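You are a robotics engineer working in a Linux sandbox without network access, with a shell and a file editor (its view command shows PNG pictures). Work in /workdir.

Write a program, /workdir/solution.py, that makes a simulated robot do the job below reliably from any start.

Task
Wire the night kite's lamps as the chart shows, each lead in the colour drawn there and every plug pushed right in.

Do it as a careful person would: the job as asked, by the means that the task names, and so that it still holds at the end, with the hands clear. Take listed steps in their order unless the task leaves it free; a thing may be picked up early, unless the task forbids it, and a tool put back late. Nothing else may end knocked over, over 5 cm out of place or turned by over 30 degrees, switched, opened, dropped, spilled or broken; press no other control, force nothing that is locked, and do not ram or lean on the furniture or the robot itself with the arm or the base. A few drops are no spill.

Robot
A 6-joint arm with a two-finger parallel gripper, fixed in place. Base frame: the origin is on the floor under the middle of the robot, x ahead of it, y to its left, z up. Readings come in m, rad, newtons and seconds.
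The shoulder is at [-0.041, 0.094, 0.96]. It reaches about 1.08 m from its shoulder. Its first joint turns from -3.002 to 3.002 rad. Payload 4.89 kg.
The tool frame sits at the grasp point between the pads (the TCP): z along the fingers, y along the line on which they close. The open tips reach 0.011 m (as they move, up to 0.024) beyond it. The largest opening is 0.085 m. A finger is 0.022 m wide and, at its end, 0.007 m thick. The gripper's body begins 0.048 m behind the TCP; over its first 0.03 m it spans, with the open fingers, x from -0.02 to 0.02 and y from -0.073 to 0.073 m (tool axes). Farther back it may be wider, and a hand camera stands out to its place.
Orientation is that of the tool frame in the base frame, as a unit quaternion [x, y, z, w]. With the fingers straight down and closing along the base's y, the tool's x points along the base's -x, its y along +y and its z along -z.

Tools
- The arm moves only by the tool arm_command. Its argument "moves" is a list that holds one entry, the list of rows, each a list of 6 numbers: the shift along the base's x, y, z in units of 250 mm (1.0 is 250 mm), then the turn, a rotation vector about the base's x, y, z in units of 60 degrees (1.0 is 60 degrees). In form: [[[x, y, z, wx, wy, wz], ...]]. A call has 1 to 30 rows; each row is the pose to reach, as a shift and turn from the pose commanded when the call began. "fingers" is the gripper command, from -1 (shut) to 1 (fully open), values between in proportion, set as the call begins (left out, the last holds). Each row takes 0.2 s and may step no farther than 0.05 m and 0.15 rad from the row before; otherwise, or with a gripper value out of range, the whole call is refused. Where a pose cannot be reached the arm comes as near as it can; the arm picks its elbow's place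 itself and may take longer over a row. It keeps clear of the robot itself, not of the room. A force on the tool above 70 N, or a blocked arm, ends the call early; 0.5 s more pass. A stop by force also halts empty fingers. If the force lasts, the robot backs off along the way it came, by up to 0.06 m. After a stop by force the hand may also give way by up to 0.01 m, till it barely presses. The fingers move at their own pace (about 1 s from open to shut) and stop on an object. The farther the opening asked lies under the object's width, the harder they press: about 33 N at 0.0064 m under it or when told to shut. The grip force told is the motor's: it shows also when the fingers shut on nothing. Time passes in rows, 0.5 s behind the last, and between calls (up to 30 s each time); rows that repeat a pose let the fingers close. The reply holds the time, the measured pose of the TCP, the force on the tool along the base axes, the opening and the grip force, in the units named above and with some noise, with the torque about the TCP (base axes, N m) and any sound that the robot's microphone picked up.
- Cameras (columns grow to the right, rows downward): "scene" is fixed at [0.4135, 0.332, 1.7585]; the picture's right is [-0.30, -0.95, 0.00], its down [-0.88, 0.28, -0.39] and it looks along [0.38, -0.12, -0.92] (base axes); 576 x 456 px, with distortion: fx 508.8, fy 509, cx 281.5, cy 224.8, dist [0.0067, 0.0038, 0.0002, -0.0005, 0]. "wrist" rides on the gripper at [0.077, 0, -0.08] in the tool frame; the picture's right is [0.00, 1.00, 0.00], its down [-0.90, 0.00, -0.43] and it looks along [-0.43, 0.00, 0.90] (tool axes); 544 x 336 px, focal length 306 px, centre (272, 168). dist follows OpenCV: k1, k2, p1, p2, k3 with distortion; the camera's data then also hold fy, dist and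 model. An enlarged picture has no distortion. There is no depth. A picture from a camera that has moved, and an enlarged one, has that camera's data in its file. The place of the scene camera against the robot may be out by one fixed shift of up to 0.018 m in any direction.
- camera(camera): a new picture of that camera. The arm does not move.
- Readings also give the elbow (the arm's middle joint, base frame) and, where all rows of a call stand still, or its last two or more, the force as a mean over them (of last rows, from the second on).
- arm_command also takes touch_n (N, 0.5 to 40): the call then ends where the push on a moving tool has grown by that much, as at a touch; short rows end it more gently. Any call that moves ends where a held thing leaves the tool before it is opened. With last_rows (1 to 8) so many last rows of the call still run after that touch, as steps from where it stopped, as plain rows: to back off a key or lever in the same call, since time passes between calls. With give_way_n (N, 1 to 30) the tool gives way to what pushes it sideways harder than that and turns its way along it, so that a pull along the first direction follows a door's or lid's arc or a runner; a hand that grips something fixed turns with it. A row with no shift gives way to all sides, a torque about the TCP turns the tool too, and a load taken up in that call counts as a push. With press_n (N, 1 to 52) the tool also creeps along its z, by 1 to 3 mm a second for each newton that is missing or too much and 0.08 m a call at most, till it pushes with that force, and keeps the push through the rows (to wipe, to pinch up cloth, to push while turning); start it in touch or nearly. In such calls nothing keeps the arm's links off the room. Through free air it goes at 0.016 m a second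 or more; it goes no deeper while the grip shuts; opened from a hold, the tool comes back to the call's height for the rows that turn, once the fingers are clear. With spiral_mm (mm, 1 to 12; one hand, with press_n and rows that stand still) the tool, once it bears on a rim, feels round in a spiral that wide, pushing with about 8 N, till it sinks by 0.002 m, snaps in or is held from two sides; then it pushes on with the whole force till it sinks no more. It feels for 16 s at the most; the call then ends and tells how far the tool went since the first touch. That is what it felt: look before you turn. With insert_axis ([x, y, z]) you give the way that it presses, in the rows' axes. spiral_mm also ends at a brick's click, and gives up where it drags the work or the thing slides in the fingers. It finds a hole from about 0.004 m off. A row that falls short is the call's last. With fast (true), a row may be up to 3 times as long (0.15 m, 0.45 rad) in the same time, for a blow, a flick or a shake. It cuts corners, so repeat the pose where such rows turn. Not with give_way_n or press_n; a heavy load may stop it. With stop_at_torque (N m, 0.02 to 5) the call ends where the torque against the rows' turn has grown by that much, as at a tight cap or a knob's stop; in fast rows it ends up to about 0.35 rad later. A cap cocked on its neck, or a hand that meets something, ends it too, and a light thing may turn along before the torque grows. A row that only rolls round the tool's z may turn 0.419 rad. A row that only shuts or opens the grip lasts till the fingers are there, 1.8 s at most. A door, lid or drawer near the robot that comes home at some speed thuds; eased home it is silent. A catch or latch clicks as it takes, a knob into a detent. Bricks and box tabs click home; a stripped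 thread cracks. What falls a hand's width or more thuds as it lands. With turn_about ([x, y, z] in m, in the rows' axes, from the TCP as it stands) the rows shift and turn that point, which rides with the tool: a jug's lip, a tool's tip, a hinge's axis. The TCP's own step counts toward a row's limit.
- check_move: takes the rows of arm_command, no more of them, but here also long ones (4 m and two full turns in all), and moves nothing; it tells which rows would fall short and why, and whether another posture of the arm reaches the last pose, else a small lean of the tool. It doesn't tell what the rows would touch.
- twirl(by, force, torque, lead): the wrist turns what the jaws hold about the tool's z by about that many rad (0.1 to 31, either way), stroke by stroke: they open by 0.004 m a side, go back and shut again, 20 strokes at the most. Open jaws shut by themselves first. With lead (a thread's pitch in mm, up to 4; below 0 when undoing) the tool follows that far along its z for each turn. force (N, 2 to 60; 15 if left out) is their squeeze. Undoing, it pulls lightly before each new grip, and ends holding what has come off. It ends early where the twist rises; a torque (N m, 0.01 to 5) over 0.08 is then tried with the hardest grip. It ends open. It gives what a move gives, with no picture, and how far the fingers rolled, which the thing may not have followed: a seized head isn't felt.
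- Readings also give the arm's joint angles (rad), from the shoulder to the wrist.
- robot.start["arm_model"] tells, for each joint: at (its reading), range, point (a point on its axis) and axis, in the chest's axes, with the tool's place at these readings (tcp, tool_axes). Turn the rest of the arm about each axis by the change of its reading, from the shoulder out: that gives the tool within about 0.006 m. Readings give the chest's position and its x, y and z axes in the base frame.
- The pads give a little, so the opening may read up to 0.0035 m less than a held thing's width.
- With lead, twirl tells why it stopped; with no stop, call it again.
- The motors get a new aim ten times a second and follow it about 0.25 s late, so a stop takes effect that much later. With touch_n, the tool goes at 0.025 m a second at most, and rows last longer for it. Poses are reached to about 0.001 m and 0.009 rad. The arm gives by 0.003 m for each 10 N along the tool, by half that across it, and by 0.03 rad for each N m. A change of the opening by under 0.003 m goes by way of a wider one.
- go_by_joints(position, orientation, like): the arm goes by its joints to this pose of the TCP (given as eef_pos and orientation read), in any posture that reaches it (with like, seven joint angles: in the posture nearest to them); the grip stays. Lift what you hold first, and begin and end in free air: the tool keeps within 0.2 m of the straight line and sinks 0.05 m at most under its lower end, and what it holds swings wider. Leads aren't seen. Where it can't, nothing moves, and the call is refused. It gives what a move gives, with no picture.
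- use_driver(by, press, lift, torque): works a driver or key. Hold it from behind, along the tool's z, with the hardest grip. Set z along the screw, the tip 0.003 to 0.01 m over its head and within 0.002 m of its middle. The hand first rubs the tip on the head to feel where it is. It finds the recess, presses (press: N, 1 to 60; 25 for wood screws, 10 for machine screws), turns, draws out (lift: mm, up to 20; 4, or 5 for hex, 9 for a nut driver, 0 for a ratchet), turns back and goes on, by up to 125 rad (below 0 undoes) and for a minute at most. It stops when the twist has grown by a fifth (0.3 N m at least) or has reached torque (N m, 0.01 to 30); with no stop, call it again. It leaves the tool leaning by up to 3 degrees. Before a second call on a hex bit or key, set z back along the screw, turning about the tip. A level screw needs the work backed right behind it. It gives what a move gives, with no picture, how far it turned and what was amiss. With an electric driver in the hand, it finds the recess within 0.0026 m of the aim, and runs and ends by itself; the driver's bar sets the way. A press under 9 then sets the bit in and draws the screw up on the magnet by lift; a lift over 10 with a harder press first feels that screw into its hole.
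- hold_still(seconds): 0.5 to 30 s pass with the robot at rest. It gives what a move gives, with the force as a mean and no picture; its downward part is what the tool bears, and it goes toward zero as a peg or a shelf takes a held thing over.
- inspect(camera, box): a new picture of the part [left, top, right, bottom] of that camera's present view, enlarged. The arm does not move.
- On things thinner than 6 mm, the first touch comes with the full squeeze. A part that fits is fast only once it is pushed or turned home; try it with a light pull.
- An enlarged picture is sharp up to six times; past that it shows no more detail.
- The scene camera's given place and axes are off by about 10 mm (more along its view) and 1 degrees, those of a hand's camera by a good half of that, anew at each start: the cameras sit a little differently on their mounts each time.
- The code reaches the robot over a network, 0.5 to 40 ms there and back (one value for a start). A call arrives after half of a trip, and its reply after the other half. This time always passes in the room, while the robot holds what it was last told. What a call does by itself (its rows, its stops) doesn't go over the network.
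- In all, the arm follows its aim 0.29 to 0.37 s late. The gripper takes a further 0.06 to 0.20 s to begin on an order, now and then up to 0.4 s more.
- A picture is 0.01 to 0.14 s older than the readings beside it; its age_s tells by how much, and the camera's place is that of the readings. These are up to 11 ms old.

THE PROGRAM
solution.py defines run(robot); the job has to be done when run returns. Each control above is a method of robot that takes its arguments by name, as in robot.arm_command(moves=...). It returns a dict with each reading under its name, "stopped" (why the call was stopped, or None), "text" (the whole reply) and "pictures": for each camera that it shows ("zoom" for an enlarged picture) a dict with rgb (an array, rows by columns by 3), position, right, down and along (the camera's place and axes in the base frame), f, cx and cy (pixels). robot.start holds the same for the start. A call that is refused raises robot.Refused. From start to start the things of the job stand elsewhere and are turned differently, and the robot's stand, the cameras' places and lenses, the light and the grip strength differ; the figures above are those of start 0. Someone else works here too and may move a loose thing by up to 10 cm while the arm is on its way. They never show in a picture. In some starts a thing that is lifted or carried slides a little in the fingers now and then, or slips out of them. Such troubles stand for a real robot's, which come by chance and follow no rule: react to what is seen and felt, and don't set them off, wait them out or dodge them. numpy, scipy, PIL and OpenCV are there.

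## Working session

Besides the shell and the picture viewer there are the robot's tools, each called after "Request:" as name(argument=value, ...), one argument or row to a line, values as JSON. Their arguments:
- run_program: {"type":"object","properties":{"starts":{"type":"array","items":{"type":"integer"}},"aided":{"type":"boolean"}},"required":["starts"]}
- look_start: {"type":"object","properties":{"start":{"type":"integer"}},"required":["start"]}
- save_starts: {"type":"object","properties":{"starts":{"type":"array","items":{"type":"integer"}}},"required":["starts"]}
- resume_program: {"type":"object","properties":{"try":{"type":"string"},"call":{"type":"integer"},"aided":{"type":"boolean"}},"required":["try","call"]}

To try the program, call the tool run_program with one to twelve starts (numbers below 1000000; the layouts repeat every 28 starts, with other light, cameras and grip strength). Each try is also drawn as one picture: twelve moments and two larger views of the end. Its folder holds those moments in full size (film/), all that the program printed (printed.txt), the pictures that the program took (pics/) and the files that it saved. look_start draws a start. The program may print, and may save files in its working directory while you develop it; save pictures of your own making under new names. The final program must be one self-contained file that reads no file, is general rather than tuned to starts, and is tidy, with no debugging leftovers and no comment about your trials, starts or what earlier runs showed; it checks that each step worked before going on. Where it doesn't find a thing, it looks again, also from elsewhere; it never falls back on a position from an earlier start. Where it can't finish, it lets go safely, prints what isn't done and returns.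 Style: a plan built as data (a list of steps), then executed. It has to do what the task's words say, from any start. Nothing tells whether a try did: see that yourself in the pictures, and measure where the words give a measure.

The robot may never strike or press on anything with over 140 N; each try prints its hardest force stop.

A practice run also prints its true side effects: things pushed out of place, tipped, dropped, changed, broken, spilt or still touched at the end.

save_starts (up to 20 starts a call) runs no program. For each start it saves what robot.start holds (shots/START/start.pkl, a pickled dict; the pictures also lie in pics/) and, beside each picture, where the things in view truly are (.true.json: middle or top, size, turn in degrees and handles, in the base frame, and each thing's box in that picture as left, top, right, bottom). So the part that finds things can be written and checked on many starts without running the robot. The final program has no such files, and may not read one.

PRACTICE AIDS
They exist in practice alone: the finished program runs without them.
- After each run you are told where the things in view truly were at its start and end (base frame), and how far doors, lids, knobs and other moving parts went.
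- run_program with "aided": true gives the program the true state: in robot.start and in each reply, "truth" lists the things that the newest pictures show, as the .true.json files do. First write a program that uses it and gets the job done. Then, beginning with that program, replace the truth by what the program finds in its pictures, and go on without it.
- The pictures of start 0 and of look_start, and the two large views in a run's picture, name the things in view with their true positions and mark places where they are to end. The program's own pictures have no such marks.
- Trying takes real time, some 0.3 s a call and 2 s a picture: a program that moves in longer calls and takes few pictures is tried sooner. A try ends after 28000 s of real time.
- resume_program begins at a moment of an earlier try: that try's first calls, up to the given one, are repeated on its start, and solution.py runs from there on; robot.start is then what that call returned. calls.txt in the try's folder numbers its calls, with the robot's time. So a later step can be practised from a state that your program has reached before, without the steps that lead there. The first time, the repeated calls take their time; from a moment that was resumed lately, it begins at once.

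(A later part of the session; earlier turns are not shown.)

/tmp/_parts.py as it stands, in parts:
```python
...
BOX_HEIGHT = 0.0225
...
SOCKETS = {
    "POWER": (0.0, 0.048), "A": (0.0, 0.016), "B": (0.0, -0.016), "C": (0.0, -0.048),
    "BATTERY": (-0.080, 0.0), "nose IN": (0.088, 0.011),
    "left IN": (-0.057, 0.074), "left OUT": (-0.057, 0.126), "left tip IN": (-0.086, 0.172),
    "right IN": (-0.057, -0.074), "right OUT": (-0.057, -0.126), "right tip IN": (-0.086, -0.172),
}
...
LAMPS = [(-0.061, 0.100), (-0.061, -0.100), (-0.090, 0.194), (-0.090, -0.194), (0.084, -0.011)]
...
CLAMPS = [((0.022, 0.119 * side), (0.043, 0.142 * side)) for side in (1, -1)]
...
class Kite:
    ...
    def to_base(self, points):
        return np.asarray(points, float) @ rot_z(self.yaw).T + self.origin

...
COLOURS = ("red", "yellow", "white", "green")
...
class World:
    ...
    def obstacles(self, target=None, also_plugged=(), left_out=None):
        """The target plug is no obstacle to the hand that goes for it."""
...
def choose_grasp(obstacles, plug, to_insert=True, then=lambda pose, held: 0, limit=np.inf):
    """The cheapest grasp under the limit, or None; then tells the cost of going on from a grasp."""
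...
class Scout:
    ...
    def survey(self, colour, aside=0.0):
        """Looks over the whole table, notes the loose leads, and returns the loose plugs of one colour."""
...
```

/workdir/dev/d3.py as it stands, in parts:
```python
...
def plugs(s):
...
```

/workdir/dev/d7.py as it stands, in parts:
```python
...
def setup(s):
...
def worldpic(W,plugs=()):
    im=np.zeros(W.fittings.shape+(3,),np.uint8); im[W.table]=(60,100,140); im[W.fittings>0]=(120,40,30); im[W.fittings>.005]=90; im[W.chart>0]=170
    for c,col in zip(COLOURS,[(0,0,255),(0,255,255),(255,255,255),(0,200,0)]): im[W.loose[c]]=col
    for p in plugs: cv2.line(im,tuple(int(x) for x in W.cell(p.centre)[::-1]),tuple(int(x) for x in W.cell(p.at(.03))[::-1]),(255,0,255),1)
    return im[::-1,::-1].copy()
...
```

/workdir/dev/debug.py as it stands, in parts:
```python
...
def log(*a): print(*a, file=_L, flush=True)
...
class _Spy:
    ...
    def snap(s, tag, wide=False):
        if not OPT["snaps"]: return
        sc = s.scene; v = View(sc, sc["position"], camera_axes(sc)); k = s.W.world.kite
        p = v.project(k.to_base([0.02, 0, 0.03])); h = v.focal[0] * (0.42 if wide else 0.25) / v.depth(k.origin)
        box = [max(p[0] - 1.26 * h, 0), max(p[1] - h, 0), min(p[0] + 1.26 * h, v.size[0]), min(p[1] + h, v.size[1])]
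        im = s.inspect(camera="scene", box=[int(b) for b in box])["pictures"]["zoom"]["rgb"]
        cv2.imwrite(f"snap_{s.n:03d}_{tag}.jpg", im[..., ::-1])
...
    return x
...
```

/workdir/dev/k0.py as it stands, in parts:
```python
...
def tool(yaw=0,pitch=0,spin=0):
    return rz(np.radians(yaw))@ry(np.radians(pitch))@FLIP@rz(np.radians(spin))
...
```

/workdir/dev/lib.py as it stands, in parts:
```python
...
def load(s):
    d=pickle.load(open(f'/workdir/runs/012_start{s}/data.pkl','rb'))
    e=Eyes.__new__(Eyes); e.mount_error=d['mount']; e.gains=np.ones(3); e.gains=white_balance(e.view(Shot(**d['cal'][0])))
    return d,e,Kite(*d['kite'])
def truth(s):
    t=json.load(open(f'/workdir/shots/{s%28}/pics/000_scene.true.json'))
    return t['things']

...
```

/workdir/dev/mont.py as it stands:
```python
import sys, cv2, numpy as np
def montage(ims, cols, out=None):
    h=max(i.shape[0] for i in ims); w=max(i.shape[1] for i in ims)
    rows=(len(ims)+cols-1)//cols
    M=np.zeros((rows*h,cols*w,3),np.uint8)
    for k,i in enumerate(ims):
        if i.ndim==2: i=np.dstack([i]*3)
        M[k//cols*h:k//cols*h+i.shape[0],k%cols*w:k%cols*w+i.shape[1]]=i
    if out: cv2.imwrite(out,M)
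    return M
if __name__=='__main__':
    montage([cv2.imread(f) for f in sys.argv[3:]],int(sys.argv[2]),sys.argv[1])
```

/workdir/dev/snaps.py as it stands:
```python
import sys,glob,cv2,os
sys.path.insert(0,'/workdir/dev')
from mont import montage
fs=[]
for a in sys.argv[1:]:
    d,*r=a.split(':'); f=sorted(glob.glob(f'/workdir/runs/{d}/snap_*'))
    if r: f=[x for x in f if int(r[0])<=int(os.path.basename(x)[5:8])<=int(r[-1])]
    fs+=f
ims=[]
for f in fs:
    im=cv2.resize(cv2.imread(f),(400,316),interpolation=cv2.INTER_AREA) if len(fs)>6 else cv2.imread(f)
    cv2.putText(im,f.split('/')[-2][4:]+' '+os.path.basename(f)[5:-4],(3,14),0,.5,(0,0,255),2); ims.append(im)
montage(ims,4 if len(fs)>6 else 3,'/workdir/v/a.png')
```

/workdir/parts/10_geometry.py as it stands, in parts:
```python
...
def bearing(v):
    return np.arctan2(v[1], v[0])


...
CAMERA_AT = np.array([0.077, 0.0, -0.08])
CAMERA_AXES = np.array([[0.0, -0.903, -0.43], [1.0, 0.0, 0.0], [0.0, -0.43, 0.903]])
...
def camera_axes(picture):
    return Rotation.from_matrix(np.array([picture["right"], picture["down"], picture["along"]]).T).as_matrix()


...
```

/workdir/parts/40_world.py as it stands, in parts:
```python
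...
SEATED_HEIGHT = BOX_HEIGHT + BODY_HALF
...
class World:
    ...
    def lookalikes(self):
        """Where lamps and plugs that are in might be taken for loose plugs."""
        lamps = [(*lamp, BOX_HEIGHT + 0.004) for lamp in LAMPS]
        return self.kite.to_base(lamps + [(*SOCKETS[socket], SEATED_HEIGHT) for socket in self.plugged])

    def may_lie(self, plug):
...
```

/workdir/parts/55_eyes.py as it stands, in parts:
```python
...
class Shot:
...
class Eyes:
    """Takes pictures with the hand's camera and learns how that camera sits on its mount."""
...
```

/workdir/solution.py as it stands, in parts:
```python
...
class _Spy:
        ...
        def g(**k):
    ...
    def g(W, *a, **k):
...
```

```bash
    if isinstance(x, (list, tuple, set)): return type(x)(_plain(y) for y in x)
    if type(x) is dict: return {k: _plain(v) for k, v in x.items()}
    if isinstance(x, View): return {"@": "View", **vars(x), "cache": {}}
    if isinstance(x, World): return {"@": "World", **{k: _plain(v) for k, v in vars(x).items() if k not in ("grid", "fittings")}}
    if isinstance(x, (Plug, Kite, Grasp, Chart)): return {"@": type(x).__name__, **_plain(vars(x))}
    return x
def _rich(x):
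    if isinstance(x, (list, tuple, set)): return type(x)(_rich(y) for y in x)
    if type(x) is dict:
        d = {k: _rich(v) for k, v in x.items() if k != "@"}
        if "@" not in x: return d
        c = globals()[x["@"]]; o = World(d["kite"]) if c is World else c.__new__(c); o.__dict__.update(d); return o
    return x
VIEWS = []
def dump(W, tag, extra=None):
    st = {k: v for k, v in vars(W).items() if k not in ("robot", "arm", "eyes")}
    with gzip.open(f"state_{W.robot.n:03d}_{tag}.pk", "wb", 1) as f:
        pickle.dump(_plain(dict(worker=st, aim=W.arm.aim, pose=W.arm.pose, opening=W.arm.opening, mount=W.eyes.mount_error, gains=W.eyes.gains, extra=extra, truth=W.robot.truth)), f)
def _pl(W, p): return f"{p.colour} {mm(W.world.kite.to_kite(p.centre))} az{np.degrees(bearing(p.axis)):.0f} el{np.degrees(np.arcsin(p.axis[2])):.0f} m{p.match:.2f}"
def _gr(g):
    h = g.held
    return f"phi{np.degrees(np.arctan2(h.axis[0], h.axis[2])):.0f} yaw{np.degrees(bearing(-g.pose[1][:, 0])):.0f} open{g.opening * 1000:.0f} cost{g.cost:.1f}"
def _wrap(name, before=None, after=None):
    f = getattr(Worker, name)
    def g(W, *a, **k):
        R = W.robot; R.W = W
        if before:
            r = before(W, *a, **k)
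            if r is not None: log(f"#{R.n} t{R.t:.0f} r{time.time() - _T0:.0f} {name}", r)
        try: out = f(W, *a, **k)
        except Trouble as e:
            if not getattr(e, "told", 0):
                e.told = 1; log(f"!! #{R.n} {name}: {e}"); R.troubles += 1
                if W.world: dump(W, "trouble", dict(args=a, views=VIEWS[-3:])); R.snap("trouble", True)
            raise
        if after:
            r = after(W, out, *a, **k)
            if r: log(f"   #{R.n} {name} ->", r)
        return out
    setattr(Worker, name, g)
_look = Eyes.look
def _look2(s, *a): v = _look(s, *a); VIEWS.append(v); del VIEWS[:-3]; return v
Eyes.look = _look2
_cl = choose_layout
def choose_layout(*a):
    L = _cl(*a); log("   layout", L and f"{L.first} yaw{np.degrees(L.yaw):.0f} way{np.degrees(bearing(L.trailing.axis)):.0f} cost{L.cost:.1f}"); return L
def _wire(W, *a):
    if W.robot.troubles >= OPT["give_up"]: raise GiveUp
    dump(W, "wire"); return a
def _grip(W, socket, yaw):
    if OPT["grips"]:
        p = W.held.placed(W.arm.pose); v = W.eyes.look(p.centre, 0.065); e = W.robot.true(p)
        with gzip.open(f"grip_{W.robot.n:03d}.pk", "wb", 1) as f: pickle.dump(_plain((v, W.held, W.robot.truth, W.world.seated(socket, ""))), f)
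        log(f"   #{W.robot.n} in hand {e}")
    if OPT["offset"] is not None:
        o = OPT["offset"][len(W.world.plugged) % len(OPT["offset"])]; log("   offset", o)
        W.held.centre = W.held.centre + np.array(o) / 1000 @ W.arm.aim[1]
def _stand(W, o, s):
    return f"{s} " + (f"rise {mm(o.centre - W.world.seated(s, '').centre)} m{o.match:.2f} {W.robot.true(o)}" if o else "none")
_wrap("wire", _wire)
_wrap("check", lambda W, *a: None if a else dump(W, "check") or "all")
_wrap("find_kite", None, lambda W, o: f"{mm(W.world.kite.origin)} mount {mm(W.eyes.mount_error)}")
_wrap("study_chart")
_wrap("survey", None, lambda W, o, *a: " ".join(p.colour[0] + mm(W.world.kite.to_kite(p.centre)[:2]) for p in o) or "nothing")
_wrap("look_closely", None, lambda W, o, r, rad, **k: f"{_pl(W, o)} {W.robot.true(o)} moved along {mm((o.centre - r.centre) @ r.axis)} aside {mm(np.cross(r.axis, o.centre - r.centre)[2])} daz{np.degrees(wrap(bearing(o.axis) - bearing(r.axis))):.0f}")
_wrap("pick", None, lambda W, o, p, g: f"{_gr(g)} w{W.arm.opening} grip{W.arm.reading['grip_force']}")
_wrap("standing_plug", None, _stand)
_wrap("push_home", _grip, lambda W, o, s, y: f"{s} yaw{np.degrees(y):.0f} off {mm(W.held.placed(W.arm.pose).centre - W.world.seated(s, '').centre)}")
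_wrap("let_go", None, lambda W, o, *a: W.robot.snap("letgo"))
_wrap("recover", lambda W: f"held={bool(W.held)} anchor={W.anchor} w={W.arm.opening}")
_wrap("unplug", lambda W, s: s); _wrap("put_aside", lambda W: ""); _wrap("put_back", lambda W: "")
for _n in ("hoist", "lay", "plug_first_end", "plug_second_end", "take_loose_lead", "park"): _wrap(_n)
_run = run
def run(robot):
    spy = _Spy(robot)
    spy.scene = robot.start["pictures"]["scene"] if not OPT["resume"] else spy.camera(camera="scene")["pictures"]["scene"]
    try:
        if OPT["resume"]:
            st = _rich(pickle.load(gzip.open(OPT["resume"])))
            spy.start = spy.hold_still(seconds=0.5); W = spy.W = Worker(spy); W.__dict__.update(st["worker"]); W.eyes.mount_error, W.eyes.gains = st["mount"], st["gains"]
            execute(make_plan(W, [("red", "POWER", "BATTERY"), ("white", "B", "right IN"), ("yellow", "C", "nose IN"), ("white", "A", "left IN"), ("green", "right OUT", "right tip IN"), ("green", "left OUT", "left tip IN")]), W)
        else: _run(spy)
    except GiveUp: print("gave up")
    except Exception: log(traceback.format_exc()); print(traceback.format_exc()[-400:])
    spy.snap("end")
    log("END real", round(time.time() - _T0), "in calls", round(spy.busy), "sim", spy.t, "plugged", len(spy.W.world.plugged), "troubles", spy.troubles)
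E
sed -i '/dev\/opt.py/d' dev/debug.py
cat > dev/build.sh <<'E'
#!/bin/bash
# build.sh            -> final;   build.sh dev ["OPT.update(...)"] -> with debug wrapper
cd /workdir; cat parts/*.py > solution.py
if [ "$1" = dev ]; then python3 - "$2" <<'P'
import sys
open('solution.py','a').write(open('dev/debug.py').read().replace('#OPT#',sys.argv[1]))
P
fi
python3 -m py_compile solution.py && wc -l solution.py
E
cat > dev/d9.py <<'E'
__name__='x'
exec(open('/workdir/dev/d7.py').read().replace("w.survey();","w.lying=sum([w.survey(c) for c in COLOURS],[]);"))
for s in (13,20):
  w=setup(s); W=w.world
  for p in w.lying:
    t=time.time(); o=W.obstacles(p); t1=time.time(); g=choose_grasp(o,p,limit=14); t2=time.time(); g2=choose_grasp(o,p,to_insert=False,limit=20); t3=time.time()
    if g: continue
    keep={k:v.copy() for k,v in W.loose.items()}
    W.forget(p.colour,W.lead_of(p))
    r=choose_strip(W,g2.held,g2.pose); W.loose=keep
    print(W.kite.to_kite(p.centre),g,g2 and g2.cost,r and W.kite.to_kite(r[-1][0]),r and W.kite.to_kite(r[0][0]),np.diff([t,t1,t2,t3,time.time()]))
E
python3 dev/d9.py 2>&1 | cut -c1-200; dev/build.sh dev
```

```text
13 survey 4.48 [('r', np.float64(0.83), 1), ('r', np.float64(0.81), 1), ('y', np.float64(0.83), 1), ('y', np.float64(0.83), 1), ('w', np.float64(0.82), 1), ('w', np.float64(0.81), 1), ('w', np.float64
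[-0.011   0.2421  0.0065] None 0.9333333333333332 [-0.09   -0.39    0.0286] [ 0.1029 -0.5078  0.2921] [0.0794 0.079  0.0216 1.382 ]
[0.0304 0.2359 0.0065] None 0.9333333333333332 [ 0.06   -0.42    0.0286] [ 0.2628 -0.3202  0.2921] [0.0744 0.0792 0.0166 1.2073]
[0.1288 0.2023 0.0065] None 1.0333333333333332 [ 0.0863 -0.3878  0.0301] [ 0.2928 -0.5121  0.3086] [0.065  0.0652 0.0186 1.2801]
[0.1678 0.1869 0.0065] None 1.1833466597086764 [ 0.0863 -0.3878  0.0301] [ 0.2928 -0.5121  0.3086] [0.0783 0.0763 0.0202 1.3207]
20 survey 4.7 [('r', np.float64(0.81), 1), ('r', np.float64(0.8), 1), ('y', np.float64(0.85), 1), ('y', np.float64(0.84), 1), ('w', np.float64(0.81), 1), ('w', np.float64(0.8), 1), ('w', np.float64(0.
[0.0806 0.355  0.0065] None 4.5524687773817964 [-0.1319  0.2953  0.03  ] [0.0924 0.3835 0.3085] [0.0777 0.074  0.1847 1.2478]
Traceback (most recent call last):
  File "/workdir/dev/d9.py", line 10, in <module>
    r=choose_strip(W,g2.held,g2.pose); W.loose=keep
                     ^^^^^^^
AttributeError: 'NoneType' object has no attribute 'held'
1737 solution.py
```

```bash
cd /workdir && cat > dev/d9.py <<'E'
__name__='x'
exec(open('/workdir/dev/d7.py').read().replace("w.survey();","w.lying=sum([w.survey(c) for c in COLOURS],[]);"))
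w=setup(20); W=w.world
for p in w.lying:
    o=W.obstacles(p); g=choose_grasp(o,p,limit=14); g2=choose_grasp(o,p,to_insert=False,limit=30)
    print(p.colour,p.centre,round(np.degrees(bearing(p.axis))),g and round(g.cost,1),g2 and round(g2.cost,1))
cv2.imwrite('v/a.png',worldpic(W,w.lying))
import json
far=[]
for s in range(28):
    t=[x for x in truth(s) if 'plug' in x['name'] or 'lead' in x['name']]
    d={}
    for x in t:
        if 'plug' in x['name']: d.setdefault((x['name'][0],x['centre'][1]>np.mean([y['centre'][1] for y in t])),[]).append(np.hypot(x['centre'][0]-.06,x['centre'][1]))
    far.append(round(max(min(v) for v in d.values()),3))
print(far)
E
python3 dev/d9.py 2>&1 | cut -c1-250
```

```text
20 survey 4.36 [('r', np.float64(0.81), 1), ('r', np.float64(0.8), 1), ('y', np.float64(0.85), 1), ('y', np.float64(0.84), 1), ('w', np.float64(0.81), 1), ('w', np.float64(0.8), 1), ('w', np.float64(0.79), 1), ('w', np.float64(0.78), 1), ('w', np.flo
red [0.7865 0.0868 0.7461] 100 0.0 0.7
red [0.8278 0.0945 0.7461] 100 0.7 0.9
yellow [0.706  0.531  0.7461] -87 3.9 0.9
yellow [0.7478 0.5323 0.7461] -87 8.8 0.9
white [0.6739 0.1302 0.7461] 90 0.0 0.0
white [0.7159 0.1304 0.7461] 89 0.7 0.7
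white [0.7613 0.6851 0.7461] -61 None 4.6
white [0.7983 0.7049 0.7461] -61 None None
white [0.7087 0.2055 0.7461] 131 4.6 8.6
green [0.7846 0.5207 0.7461] -85 10.5 1.4
green [0.8264 0.5241 0.7461] -85 None 1.4
green [0.6817 0.0355 0.7461] 69 1.5 0.7
green [0.7208 0.0205 0.7461] 68 0.7 0.9
[np.float64(0.992), np.float64(0.948), np.float64(0.917), np.float64(0.948), np.float64(0.884), np.float64(0.896), np.float64(0.946), np.float64(0.777), np.float64(0.812), np.float64(0.907), np.float64(0.776), np.float64(0.752), np.float64(0.807), np
```

View /workdir/v/a.png

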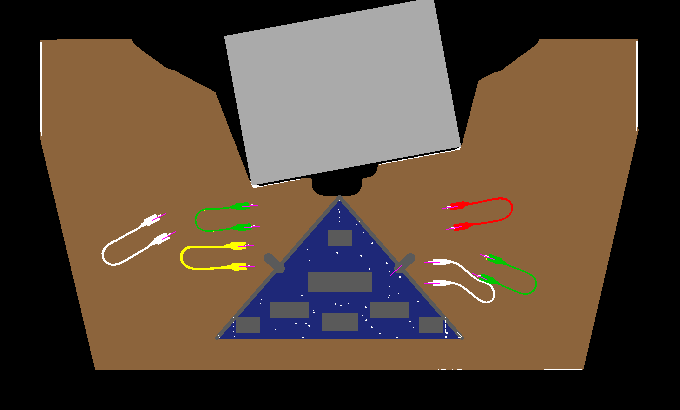

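```bash
cd /workdir && python3 - <<'E'
def sub(f,a,b):
    s=open(f).read(); assert a in s,(f,a); open(f,'w').write(s.replace(a,b,1))
sub('parts/40_world.py','''        """Where lamps and plugs that are in might be taken for loose plugs."""
        lamps = [(*lamp, BOX_HEIGHT + 0.004) for lamp in LAMPS]
        return self.kite.to_base(lamps + [(*SOCKETS[socket], SEATED_HEIGHT) for socket in self.plugged])
''','''        """Where lamps, clamps and plugs that are in might be taken for loose plugs."""
        lamps = [(*lamp, BOX_HEIGHT + 0.004) for lamp in LAMPS]
        clamps = [(*spot, 0.012) for clamp in CLAMPS for spot in np.linspace(*clamp, 3)]
        return self.kite.to_base(lamps + clamps + [(*SOCKETS[socket], SEATED_HEIGHT) for socket in self.plugged])
''')
E
dev/build.sh dev; python3 - <<'E'
exec(open('/workdir/dev/lib.py').read())
far=[]
for s in range(28):
    t=[x for x in truth(s) if 'plug' in x['name']]
    d={}
    for x in t:
        d.setdefault((x['name'][0],x['centre'][1]>np.mean([y['centre'][1] for y in t])),[]).append(np.hypot(x['centre'][0]-.06,x['centre'][1]))
    far.append(f"{s}:{max(min(v) for v in d.values()):.2f}")
print(*far)
E
```

```text
1738 solution.py
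0:0.99 1:0.95 2:0.92 3:0.95 4:0.88 5:0.90 6:0.95 7:0.78 8:0.81 9:0.91 10:0.78 11:0.75 12:0.81 13:0.91 14:0.95 15:0.93 16:0.94 17:0.93 18:0.91 19:0.89 20:0.98 21:0.72 22:0.91 23:0.88 24:0.92 25:0.86 26:0.89 27:0.91
```

Request:
run_program(
  starts=[11,13],
  aided=true,
)

```text
start 11: the program ran to its end; ended at 933 s after 491 calls; force stops 0; side effects: none; picture: runs/017_start11/film.png
truly, at the start (base frame, m): red lead middle [0.764, -0.126, 0.742]; red plug middle [0.767, -0.054, 0.746], turned 120.0 degrees; red plug middle [0.807, -0.068, 0.746], turned 70.0 degrees; yellow lead middle [0.568, 0.624, 0.742]; yellow plug middle [0.519, 0.565, 0.746], turned -8.0 degrees; yellow plug middle [0.558, 0.549, 0.746], turned 138.0 degrees; white lead middle [0.621, -0.076, 0.742]; white plug middle [0.574, -0.016, 0.746], turned -161.0 degrees; white plug middle [0.611, 0.005, 0.746], turned 48.0 degrees; white lead middle [0.685, 0.496, 0.742]; white plug middle [0.685, 0.418, 0.746], turned 52.0 degrees; white plug middle [0.725, 0.428, 0.746], turned -180.0 degrees; green lead middle [0.695, -0.177, 0.742]; green plug middle [0.652, -0.127, 0.746], turned -165.0 degrees; green plug middle [0.69, -0.111, 0.746], turned 45.0 degrees; green lead middle [0.724, 0.622, 0.742]
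truly, at the end (base frame, m): red lead middle [0.606, 0.233, 0.813]; red plug middle [0.551, 0.23, 0.775], turned 88.0 degrees; red plug middle [0.631, 0.278, 0.775], turned -144.0 degrees; yellow lead middle [0.699, 0.188, 0.803]; yellow plug middle [0.719, 0.241, 0.775], turned 114.0 degrees; yellow plug middle [0.631, 0.182, 0.775], turned -127.0 degrees; white lead middle [0.662, 0.174, 0.775]; white plug middle [0.631, 0.246, 0.775], turned -62.0 degrees; white plug middle [0.7, 0.127, 0.747], turned 162.0 degrees; white lead middle [0.621, 0.159, 0.801]; white plug middle [0.631, 0.213, 0.777], turned 130.0 degrees; white plug middle [0.573, 0.156, 0.776], turned -83.0 degrees; green lead middle [0.585, 0.081, 0.824]; green plug middle [0.545, 0.058, 0.775], turned 82.0 degrees; green plug middle [0.574, 0.104, 0.775], turned 10.0 degrees; green lead middle [0.584, 0.386, 0.823]
Trouble with the white lead from B to right IN: the white plug is not where it was expected
Trouble with the white lead from A to left IN: the plug slipped in the fingers
Trouble with the white lead from A to left IN: the fingers met something on their way to a plug
Trouble with the yellow lead from C to nose IN: the white plug is not as it was seen before
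Trouble with the red lead from POWER to BATTERY: the fingers shut to 5.9 mm, which is no plug alone
Trouble with the check that every plug is right in: the white plug is not as it was seen before
Trouble with the check that every plug is right in: the white plug is not as it was seen before
Trouble with the check that every plug is right in: the white plug is not as it was seen before
gave up

start 13: the program did not end by itself; ended at 1058 s after 470 calls; force stops 0; side effects: the physics blew up; night red lead is still touched; night yellow lead is still touched; night white lead is still touched; night green lead is still touched; night green lead is still touched; picture: runs/017_start13/film.png
truly, at the start (base frame, m): red lead middle [0.722, 0.114, 0.742]; red plug middle [0.711, 0.185, 0.746], turned 19.0 degrees; red plug middle [0.752, 0.179, 0.746], turned 37.0 degrees; yellow lead middle [0.652, 0.69, 0.742]; yellow plug middle [0.62, 0.621, 0.746], turned 6.0 degrees; yellow plug middle [0.661, 0.615, 0.746], turned 152.0 degrees; white lead middle [0.668, 0.098, 0.742]; white plug middle [0.626, 0.164, 0.746], turned -177.0 degrees; white plug middle [0.666, 0.176, 0.746], turned 20.0 degrees; white lead middle [0.807, 0.645, 0.742]; white plug middle [0.76, 0.582, 0.746], turned 18.0 degrees; white plug middle [0.799, 0.567, 0.746], turned 143.0 degrees; green lead middle [0.634, 0.004, 0.742]; green plug middle [0.604, 0.063, 0.746], turned 160.0 degrees; green plug middle [0.646, 0.07, 0.746], turned 28.0 degrees; green lead middle [0.568, 0.739, 0.742]
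Trouble with the white lead from B to right IN: the plug did not go into right IN
```

```bash
cd /workdir; cut -c1-210 runs/017_start11/log.txt | grep -v "touch F" | head -130
```

```text
   #14 find_kite -> [631.1 229.9 739.9] mount [-6.4 3.3 -2.6 10.8 -2.2 -2.8]
#17 t29 r28 wire ('white', 'B', 'right IN')
   #22 survey -> w[53.0 187.2] w[93.7 197.9] w[-20.9 -227.4] w[-57.3 -248.5]
   #26 look_closely -> white [53.0 187.2 6.5] az-75 el0 m0.88 err [-0.3 -1.1 0.4] moved along [0.0] aside [-0.0] daz-0
   #32 pick -> phi45 yaw105 open25 cost0.3 w0.0128 grip21.0
   layout B yaw-50 way-75 cost7.3
   #37 in hand err [0.6 -0.0 -0.3]
   #38 push_home -> B yaw-50 off [0.3 -0.1 -2.0]
!! #45 look_closely: the white plug is not where it was expected
#46 t96 r97 recover held=False anchor=None w=0.0248
#49 t101 r100 wire ('white', 'B', 'right IN')
   #57 look_closely -> white [1.7 -213.7 8.3] az-109 el-2 m0.79 err [0.1 -0.8 1.2] moved along [-11.8] aside [-50.2] daz-34
   #62 pick -> phi40 yaw71 open25 cost3.2 w0.0127 grip20.7
   #65 in hand err [-0.8 -1.5 0.0]
   #66 push_home -> right IN yaw70 off [0.3 -0.3 -0.4]
   #70 standing_plug -> right IN rise [0.0 -0.0 0.3] m0.73 err [-0.2 -0.9 0.7]
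   #71 standing_plug -> B none
   #73 standing_plug -> B rise [-0.1 -0.0 -0.0] m0.78 err [-0.0 -0.1 0.4]
#73 t147 r141 wire ('white', 'A', 'left IN')
   #78 survey -> w[-21.2 -227.3] w[-57.4 -248.3] w[432.0 599.8]
   #82 look_closely -> white [-19.8 -225.9 6.5] az120 el0 m0.86 err [0.5 -0.9 0.4] moved along [0.5] aside [-1.9] daz-1
   #87 pick -> phi40 yaw-60 open25 cost0.0 w0.0126 grip20.4
   layout A yaw90 way75 cost9.5
   #92 in hand err [0.1 0.0 -1.1]
   #93 push_home -> A yaw90 off [0.0 -0.0 -0.9]
   #100 look_closely -> white [64.1 213.6 6.5] az66 el-0 m0.83 err [-0.1 0.3 -0.6] moved along [4.4] aside [-11.5] daz-9
   #105 pick -> phi40 yaw-114 open25 cost2.8 w0.0127 grip20.9
   #108 in hand err [0.3 -0.3 -0.5]
   #109 push_home -> left IN yaw-60 off [-0.1 -0.1 -0.7]
   #113 standing_plug -> left IN none
   #115 standing_plug -> left IN none
   #117 standing_plug -> left IN none
   #119 standing_plug -> left IN none
   #121 standing_plug -> A rise [0.2 0.3 -0.4] m0.75 err [0.4 0.2 0.0]
#121 t252 r233 wire ('white', 'A', 'left IN')
#121 t252 r233 unplug A
   #126 pick -> phi40 yaw-20 open21 cost1.9 w0.0128 grip20.9
      #127 heard=pop None F=[-0.2, 0.6, 0.4] w=0.0128 
      #128 heard=None stopped in row 19: the held thing left the tool; the commanded pose is now the measured on F=[-0.1, 0.6, -0.2] w=0.0 
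!! #128 hoist: the plug slipped in the fingers
#129 t266 r250 recover held=True anchor=None w=0.0
#132 t269 r253 wire ('white', 'A', 'left IN')
   #137 survey -> w[9.5 103.9]
   #141 look_closely -> white [10.7 102.8 11.6] az-55 el-0 m0.76 err [0.1 -0.3 1.5] moved along [-1.5] aside [-0.6] daz-171
   #146 pick -> phi-120 yaw-85 open37 cost8.0 w0.0134 grip21.1
#146 t292 r278 put_aside 
      #147 heard=pop None F=[-0.2, -0.5, -0.6] w=0.0134 
   #157 survey -> w[152.2 286.8] w[86.9 136.9]
   #161 look_closely -> white [151.0 286.6 10.9] az44 el-18 m0.91 err [0.1 -0.1 -0.2] moved along [-1.1] aside [0.7] daz2
   #167 pick -> phi40 yaw-129 open29 cost1.0 w0.013 grip20.8
   layout A yaw-80 way-60 cost7.2
   #171 in hand err [0.3 -0.1 0.9]
   #172 push_home -> A yaw-80 off [0.3 0.2 -0.4]
   #179 look_closely -> white [70.7 -103.6 6.5] az-102 el-0 m0.74 err [-0.6 0.1 -0.6] moved along [-64.1] aside [1.0] daz-42
!! #183 pick: the fingers met something on their way to a plug
#184 t381 r361 recover held=False anchor=None w=0.0373
#187 t384 r364 wire ('yellow', 'C', 'nose IN')
   #192 survey -> y[-71.9 319.6] y[-110.7 335.4]
   #196 look_closely -> yellow [-112.7 334.6 6.5] az-113 el0 m0.90 err [0.6 -0.1 0.4] moved along [1.5] aside [-1.5] daz1
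   #201 pick -> phi45 yaw97 open37 cost4.6 w0.013 grip20.7
   layout nose IN yaw-60 way-82 cost9.3
   #206 in hand err [0.7 -0.4 3.3]
   #207 push_home -> nose IN yaw-60 off [0.2 0.5 3.4]
   #214 look_closely -> yellow [121.9 -161.3 6.5] az-95 el0 m0.88 err [0.4 0.2 -0.6] moved along [-12.7] aside [10.5] daz-12
   #219 pick -> phi40 yaw85 open25 cost4.0 w0.0127 grip20.6
   #222 in hand err [0.5 -0.3 -0.6]
   #223 push_home -> C yaw10 off [0.1 -0.1 -0.9]
   #227 standing_plug -> B rise [0.3 -0.7 2.0] m0.83 err [0.3 0.2 0.4]
   #228 standing_plug -> right IN rise [-0.0 0.2 -0.2] m0.75 err [0.8 0.3 0.2]
   #229 standing_plug -> A rise [0.1 -0.3 0.1] m0.80 err [0.3 -0.4 0.5]
   #230 standing_plug -> nose IN none
   #232 standing_plug -> nose IN rise [-0.0 0.5 -0.8] m0.93 err [0.1 0.0 -0.4]
   #233 standing_plug -> C rise [0.2 0.2 -2.0] m0.94 err [0.1 0.1 -1.6]
!! #235 pick: the white plug is not as it was seen before
#236 t483 r454 recover held=False anchor=None w=0.0207
#239 t486 r456 wire ('red', 'POWER', 'BATTERY')
   #244 survey -> r[135.4 -286.1] r[174.9 -300.3]
   #248 look_closely -> red [137.2 -283.0 6.5] az70 el0 m0.93 err [0.3 0.4 0.4] moved along [3.5] aside [-0.6] daz1
   #254 pick -> phi40 yaw-110 open25 cost0.7 w0.013 grip19.8
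   layout BATTERY yaw90 way112 cost7.4
   #260 in hand err [-0.2 0.2 -0.3]
   #261 push_home -> BATTERY yaw90 off [0.1 -0.1 -0.3]
   #268 look_closely -> red [-144.1 151.7 6.5] az129 el-0 m0.83 err [-0.5 0.1 -1.6] moved along [-10.3] aside [0.6] daz17
!! #273 pick: the fingers shut to 5.9 mm, which is no plug alone
#274 t569 r526 recover held=False anchor=None w=0.0059
#277 t573 r530 wire ('red', 'POWER', 'BATTERY')
   #281 look_closely -> red [-157.3 157.8 6.5] az128 el0 m0.91 err [-0.6 0.3 -0.6] moved along [13.1] aside [6.3] daz-1
   #287 pick -> phi40 yaw-52 open25 cost4.0 w0.0129 grip21.2
   #290 in hand err [0.6 -0.0 -0.7]
   #291 push_home -> POWER yaw-120 off [-0.4 0.1 -1.0]
   #295 standing_plug -> POWER rise [-0.1 0.0 -0.9] m0.91 err [0.2 -0.1 -0.5]
   #296 standing_plug -> BATTERY none
   #298 standing_plug -> BATTERY rise [0.2 -0.1 -1.0] m0.93 err [0.2 0.1 -0.6]
#298 t617 r566 wire ('green', 'right OUT', 'right tip IN')
   #303 survey -> g[69.7 329.6] g[60.1 -344.0] g[37.4 356.0] g[21.2 -359.9]
   #307 look_closely -> green [60.4 -340.8 6.5] az113 el0 m0.91 err [0.3 -0.1 0.4] moved along [2.8] aside [-1.5] daz-0
   #312 pick -> phi40 yaw-67 open25 cost0.0 w0.0126 grip20.5
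   layout right OUT yaw10 way-38 cost8.9
   #316 in hand err [0.7 -0.5 -0.6]
   #317 push_home -> right OUT yaw10 off [0.5 -0.1 -1.5]
   #324 look_closely -> green [51.6 -212.7 11.2] az-70 el-26 m0.91 err [-0.1 0.0 -0.9] moved along [-16.1] aside [-3.2] daz-33
   #329 pick -> phi40 yaw110 open25 cost4.8 w0.0128 grip20.7
   #332 in hand err [0.1 0.3 0.1]
   #333 push_home -> right tip IN yaw70 off [0.8 0.1 -1.9]
   #337 standing_plug -> right tip IN none
   #339 standing_plug -> right tip IN rise [0.6 -0.4 0.4] m0.85 err [0.1 -0.2 0.8]
   #340 standing_plug -> right OUT rise [0.2 -0.1 -8.6] m0.77 err [-0.2 -0.0 -8.2]
#340 t712 r645 wire ('green', 'left OUT', 'left tip IN')
   #345 survey -> g[37.4 355.9] g[70.1 329.9]
   #349 look_closely -> green [68.0 329.9 6.5] az-129 el0 m0.93 err ? moved along [1.3] aside [-1.7] daz1
   #354 pick -> phi90 yaw51 open25 cost0.9 w0.0128 grip20.6
#354 t737 r663 put_aside 
   #365 survey -> g[172.6 255.6] g[-26.9 239.3]
   #369 look_closely -> green [-26.6 239.1 6.5] az169 el-0 m0.82 err ? moved along [-0.4] aside [0.1] daz-2
   #374 pick -> phi45 yaw-11 open25 cost0.5 w0.0128 grip21.0
   layout left OUT yaw70 way60 cost9.0
   #378 in hand err ?
   #379 push_home -> left OUT yaw70 off [-0.0 0.6 -0.8]
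   #386 look_closely -> green [11.5 258.0 11.9] az84 el-26 m0.91 err ? moved along [-6.4] aside [6.1] daz24
   #391 pick -> phi40 yaw-96 open25 cost4.4 w0.0127 grip20.7
   #394 in hand err ?
   #395 push_home -> left tip IN yaw-70 off [-0.4 0.2 -0.5]
   #399 standing_plug -> left tip IN none
   #401 standing_plug -> left tip IN rise [-0.3 -0.2 0.2] m0.84 err ?
   #402 standing_plug -> left OUT none
   #404 standing_plug -> left OUT rise [-1.1 -0.6 -3.9] m0.70 err ?
#404 t851 r761 check all
   #404 standing_plug -> B none
   #406 standing_plug -> B none
   #408 standing_plug -> B rise [0.7 -0.4 4.2] m0.75 err [0.7 0.5 2.6]
```

```bash
cd /workdir && cut -c1-400 runs/017_start13/log.txt | head -40; tail -22 runs/017_start13/log.txt | cut -c1-300; python3 dev/snaps.py 017_start11
```

```text
   #14 find_kite -> [631.0 379.8 739.7] mount [1.9 -3.0 -4.4 1.2 -4.2 -6.8]
#17 t30 r28 wire ('white', 'B', 'right IN')
   #22 survey -> w[-4.9 -217.6] w[128.5 201.9] w[34.9 -205.4] w[167.6 186.5]
   #26 look_closely -> white [-4.7 -215.5 6.5] az109 el0 m0.89 err [-0.1 0.3 0.2] moved along [1.9] aside [-0.9] daz-0
   #32 pick -> phi40 yaw-71 open25 cost0.7 w0.0131 grip37.3
   layout B yaw-60 way-82 cost3.8
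   #36 in hand err [-0.1 -0.7 -1.0]
      #37 heard=snap row 13 touch F=[0.4, 0.2, -0.3] w=0.0131 
   #37 push_home -> B yaw-60 off [-0.0 -0.0 -0.4]
   #44 look_closely -> white [34.8 -221.8 6.5] az-80 el0 m0.86 err [0.3 -0.1 -0.8] moved along [5.6] aside [7.2] daz2
   #49 pick -> phi40 yaw100 open25 cost2.6 w0.0126 grip36.4
   #52 in hand err [-0.5 0.3 -0.8]
      #53 heard=snap row 13 touch F=[0.0, -0.2, 0.5] w=0.0126 
   #53 push_home -> right IN yaw70 off [0.1 0.2 -0.9]
   #57 standing_plug -> right IN rise [0.1 -0.0 0.1] m0.77 err [-0.1 -0.1 0.4]
   #58 standing_plug -> B none
   #60 standing_plug -> B rise [0.0 -0.0 -0.1] m0.75 err [0.0 -0.2 0.1]
#60 t118 r105 wire ('white', 'A', 'left IN')
   #65 survey -> w[129.1 201.9] w[168.1 186.4]
   #69 look_closely -> white [128.4 202.5 6.5] az-111 el0 m0.85 err [-0.2 0.0 0.2] moved along [-0.3] aside [-0.8] daz0
   #74 pick -> phi-100 yaw-111 open25 cost0.3 w0.0128 grip37.2
#74 t143 r128 put_aside 
   #88 survey -> w[90.7 -366.7] w[283.5 -529.1] w[-95.1 -185.0]
   #92 look_closely -> white [283.8 -526.0 6.5] az-52 el0 m0.88 err [0.6 -0.8 -0.8] moved along [-2.3] aside [2.2] daz0
   #97 pick -> phi40 yaw128 open25 cost0.0 w0.0131 grip37.0
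   layout A yaw-20 way-38 cost7.4
   #102 in hand err [-0.0 0.4 -1.3]
      #103 heard=snap row 13 touch F=[0.0, 0.3, 0.6] w=0.0131 
   #103 push_home -> A yaw-20 off [0.1 0.2 -0.7]
   #110 look_closely -> white [169.5 -101.3 12.0] az-15 el-25 m0.89 err [0.2 0.1 -0.3] moved along [2.9] aside [9.6] daz22
   #115 pick -> phi40 yaw165 open25 cost5.0 w0.0127 grip36.9
   #120 in hand err [0.3 0.3 -0.2]
      #121 heard=snap row 13 touch F=[-0.2, 0.3, 0.3] w=0.0127 
   #121 push_home -> left IN yaw-80 off [0.4 0.8 -0.4]
   #125 standing_plug -> left IN none
   #127 standing_plug -> left IN rise [0.3 -0.0 1.0] m0.81 err [-0.5 -0.0 1.3]
   #128 standing_plug -> A none
   #130 standing_plug -> A none
   #132 standing_plug -> A rise [-0.0 -0.0 -0.2] m0.89 err [0.0 -0.2 0.0]
#132 t319 r339 wire ('yellow', 'C', 'nose IN')
   #445 standing_plug -> nose IN none
   #447 standing_plug -> nose IN rise [-0.0 0.4 -0.6] m0.75 err [1.0 0.1 -1.4]
   #448 standing_plug -> C rise [0.4 0.6 -0.2] m0.80 err [0.3 -0.5 -2.0]
   #448 standing_plug -> POWER none
   #450 standing_plug -> POWER rise [-0.0 0.0 -0.5] m0.93 err [0.1 -0.1 -1.3]
   #451 standing_plug -> BATTERY rise [0.2 0.4 -1.8] m0.93 err [0.2 0.4 -1.6]
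   #451 standing_plug -> right OUT none
   #453 standing_plug -> right OUT rise [0.0 0.1 -0.8] m0.92 err [-0.2 0.0 -0.5]
   #454 standing_plug -> right tip IN rise [-0.3 -0.3 -0.5] m0.92 err [-0.7 -0.2 -0.3]
   #454 standing_plug -> left tip IN none
   #456 standing_plug -> left tip IN rise [-0.0 -0.4 -0.9] m0.93 err ?
   #457 standing_plug -> left OUT none
   #459 standing_plug -> left OUT rise [-0.0 0.2 -1.2] m0.92 err ?
   #460 standing_plug -> B none
   #462 standing_plug -> B rise [0.0 0.0 -0.2] m0.85 err [-0.0 -0.1 0.1]
   #463 standing_plug -> right IN rise [0.1 0.3 -0.8] m0.91 err [-0.0 0.2 -0.6]
#463 t1046 r1029 wire ('white', 'A', 'left IN')
#463 t1046 r1029 unplug left IN
   #468 pick -> phi40 yaw20 open21 cost1.9 w0.0128 grip36.4
      #469 heard=pop None F=[-0.2, 0.1, -0.1] w=0.0128 
      #470 heard=pop stopped in row 1: the simulation cannot go on; the commanded pose is now the measured one F=[-3062265.8, 2420121.2, -3684105.2] w=0.0001 
!! #470 hoist: the plug slipped in the fingers
```

View /workdir/v/a.png

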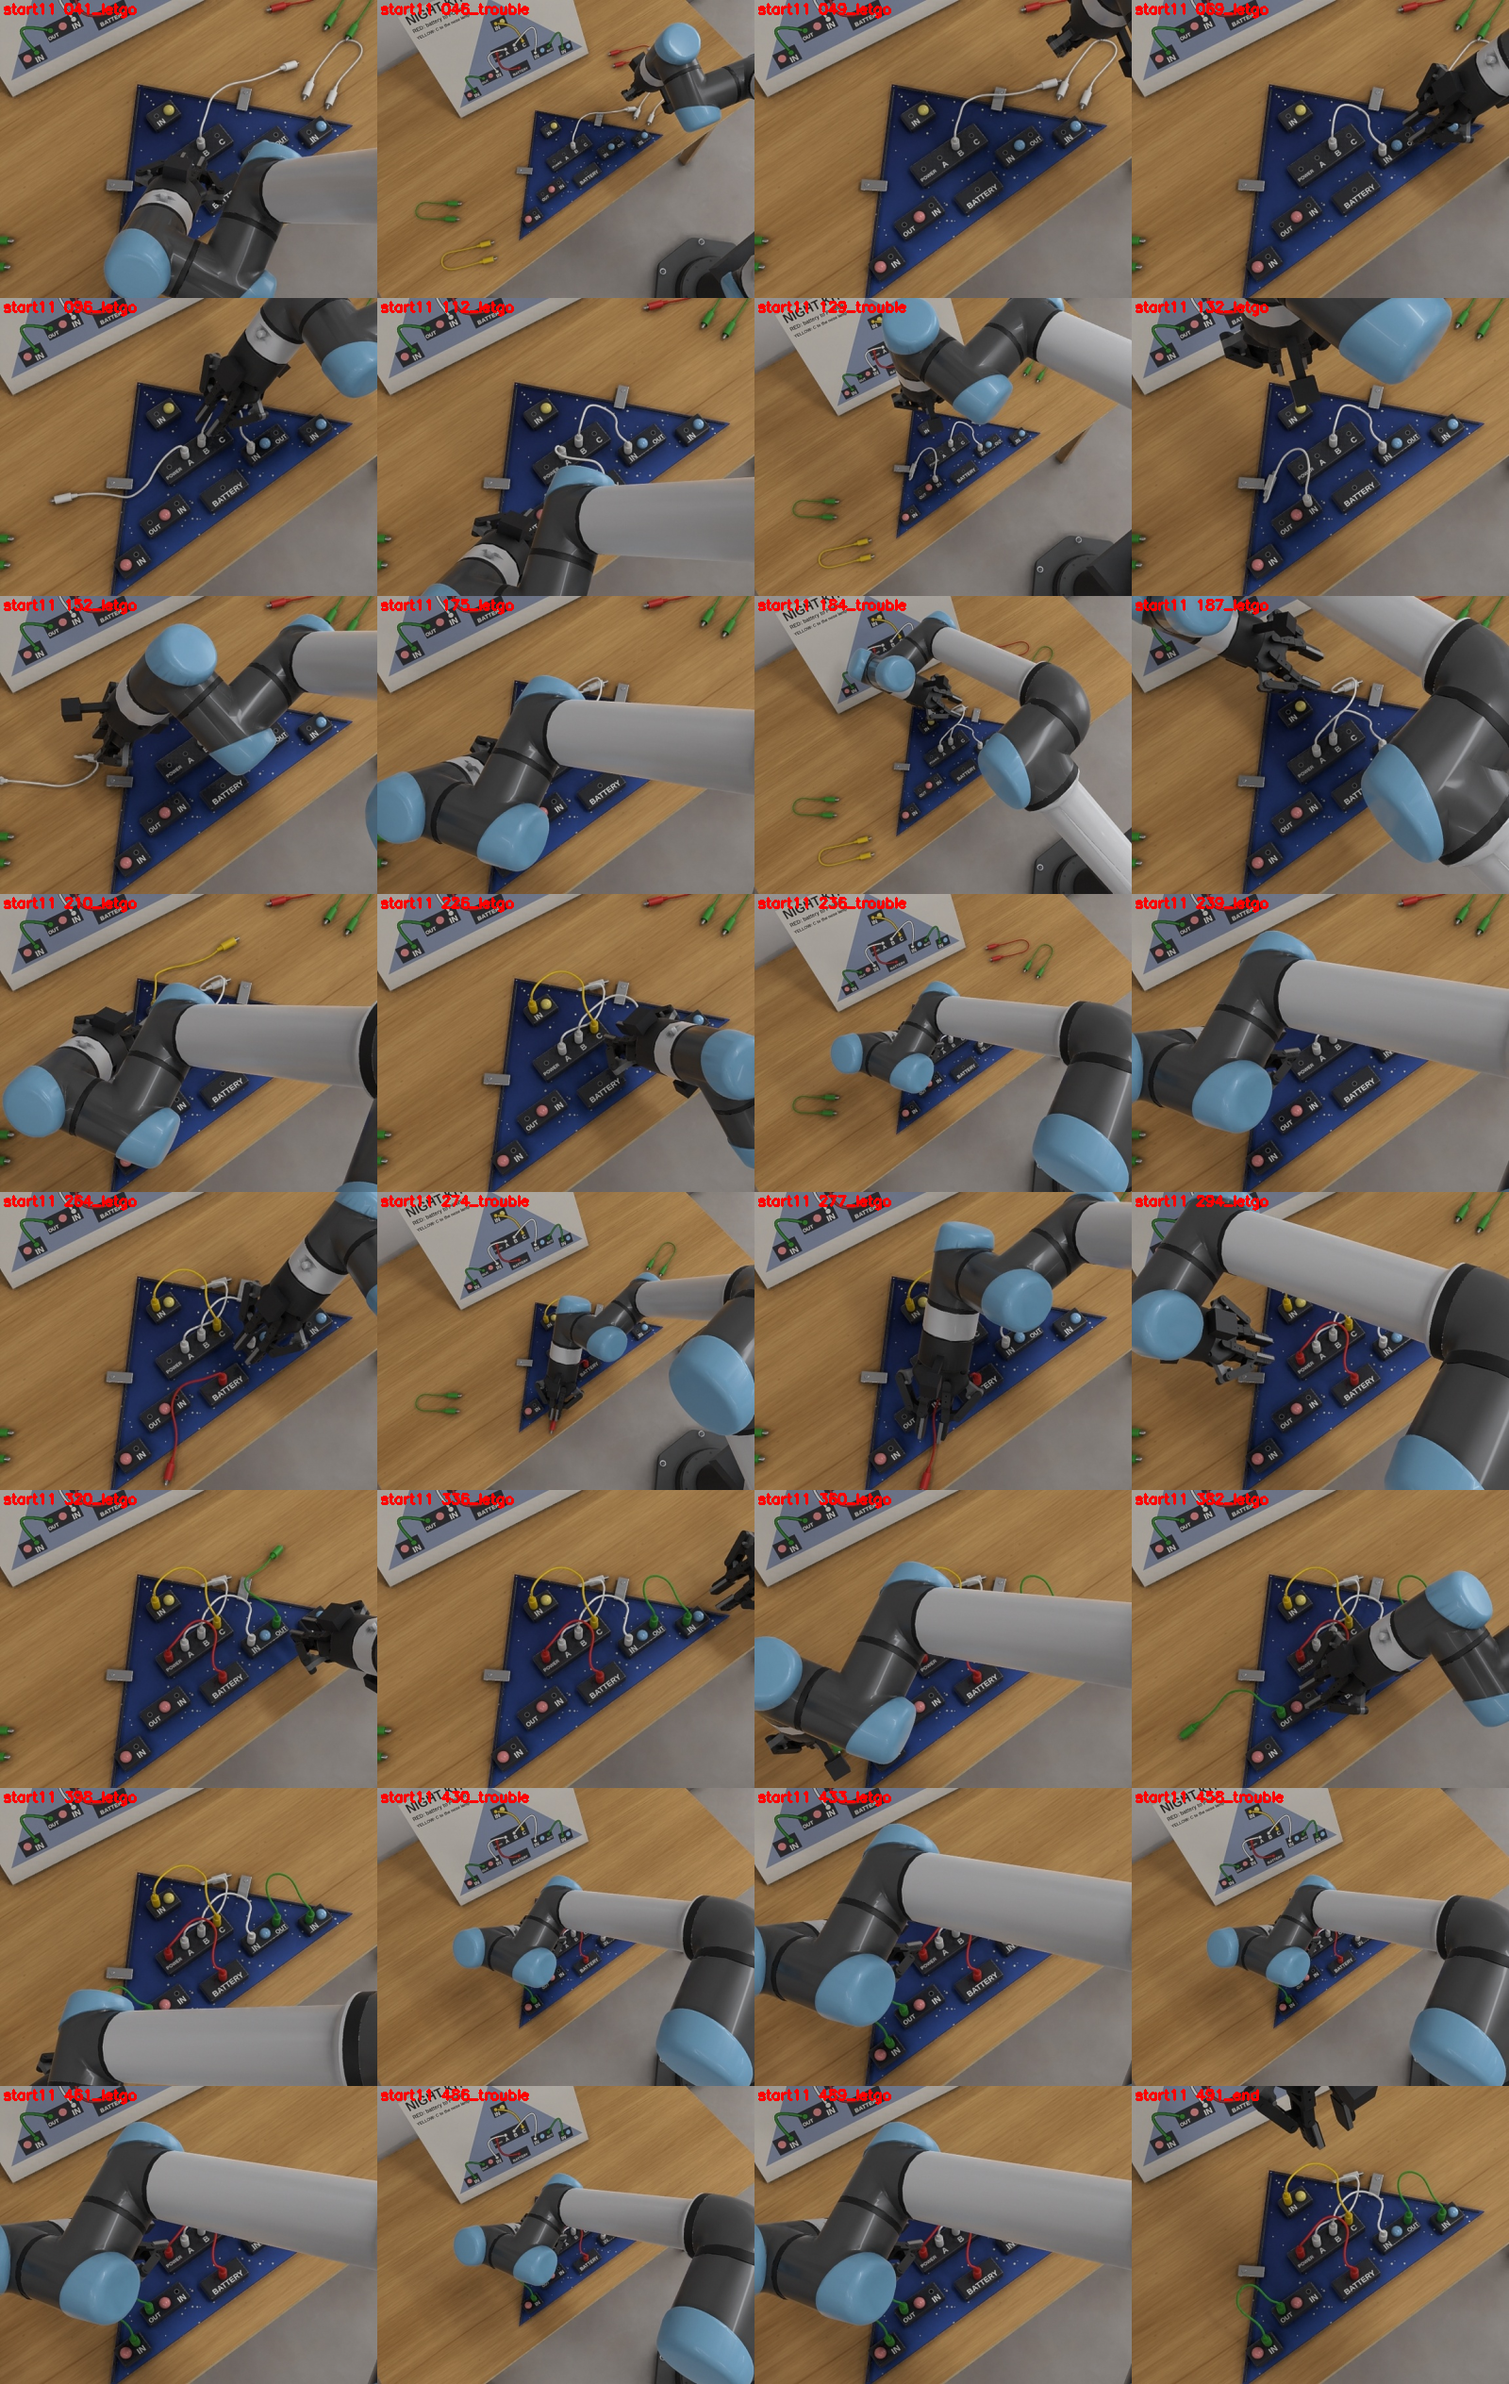

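```bash
cd /workdir
cat >> dev/lib.py <<'E'
import gzip,os,re
_d=open('/workdir/dev/debug.py').read(); exec(_d[_d.index('def _rich'):_d.index('VIEWS = []')])
def state(run,n=None,tag=''):
    fs=[f for f in sorted(glob.glob(f'/workdir/runs/{run}/state_*{tag}.pk')) if n is None or int(f.split('_')[-2])<=n]
    return _rich(pickle.load(gzip.open(fs[-1])))
class Run:
    """views of a run's pictures, by call number"""
    def __init__(s,run):
        s.run=run; st=state(run); s.e=Eyes.__new__(Eyes); s.e.mount_error,s.e.gains=st['mount'],st['gains']; s.kite=st['worker']['world'].kite
        s.log=open(f'/workdir/runs/{run}/log.txt').read(); s.meta={}
        f=f'/workdir/runs/{run}/shots.pk'
        if os.path.exists(f): s.meta=pickle.load(open(f,'rb'))
        else:
            f=sorted(glob.glob(f'/workdir/runs/{run}/grip_*'))[0]; v=_rich(pickle.load(gzip.open(f)))[0]; p=s.pic(int(f[-6:-3]))
            s.off=v.tool[0]-(np.array(p['position'])-camera_axes(p)@CAMERA_AXES.T@CAMERA_AT)
    def pic(s,n):
        f=glob.glob(f'/workdir/runs/{s.run}/pics/{n+1:03d}_*.png')[0]; p=json.load(open(f[:-3]+'json')); p['rgb']=cv2.imread(f)[...,::-1]; return p
    def view(s,n,opening=.021):
        p=s.pic(n)
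        if s.meta: return s.e.view(Shot(p,*s.meta[n]))
        return s.e.view(Shot(p,np.array(p['position'])-camera_axes(p)@CAMERA_AXES.T@CAMERA_AT+s.off,opening))
E
python3 - <<'E'
s=open('/workdir/dev/debug.py').read()
s=s.replace("Eyes.look = _look2\n","""Eyes.look = _look2
_shoot = Eyes.shoot; META = {}
def _shoot2(s, *a): o = _shoot(s, *a); META[s.robot.n] = (o.tcp, o.opening); pickle.dump(META, open("shots.pk", "wb")); return o
Eyes.shoot = _shoot2
""")
open('/workdir/dev/debug.py','w').write(s)
E
ls runs/017_start11/pics | sed -n 60,70p; cat runs/017_start11/pics/071_zoom.json | cut -c1-500; ls runs/017_start11/grip* | head -3; sed -n '69,74p' runs/017_start11/calls.txt
```

```text
076_zoom.png
083_zoom.json
083_zoom.png
088_zoom.json
088_zoom.png
089_zoom.json
089_zoom.png
090_zoom.json
090_zoom.png
092_zoom.json
092_zoom.png
runs/017_start11/grip_037.pk
runs/017_start11/grip_065.pk
runs/017_start11/grip_092.pk
69 144.2 s inspect
70 144.4 s inspect
71 144.6 s inspect
72 146.6 s arm_command
73 146.7 s inspect
74 150.6 s arm_commandcat: runs/017_start11/pics/071_zoom.json: No such file or directory
```

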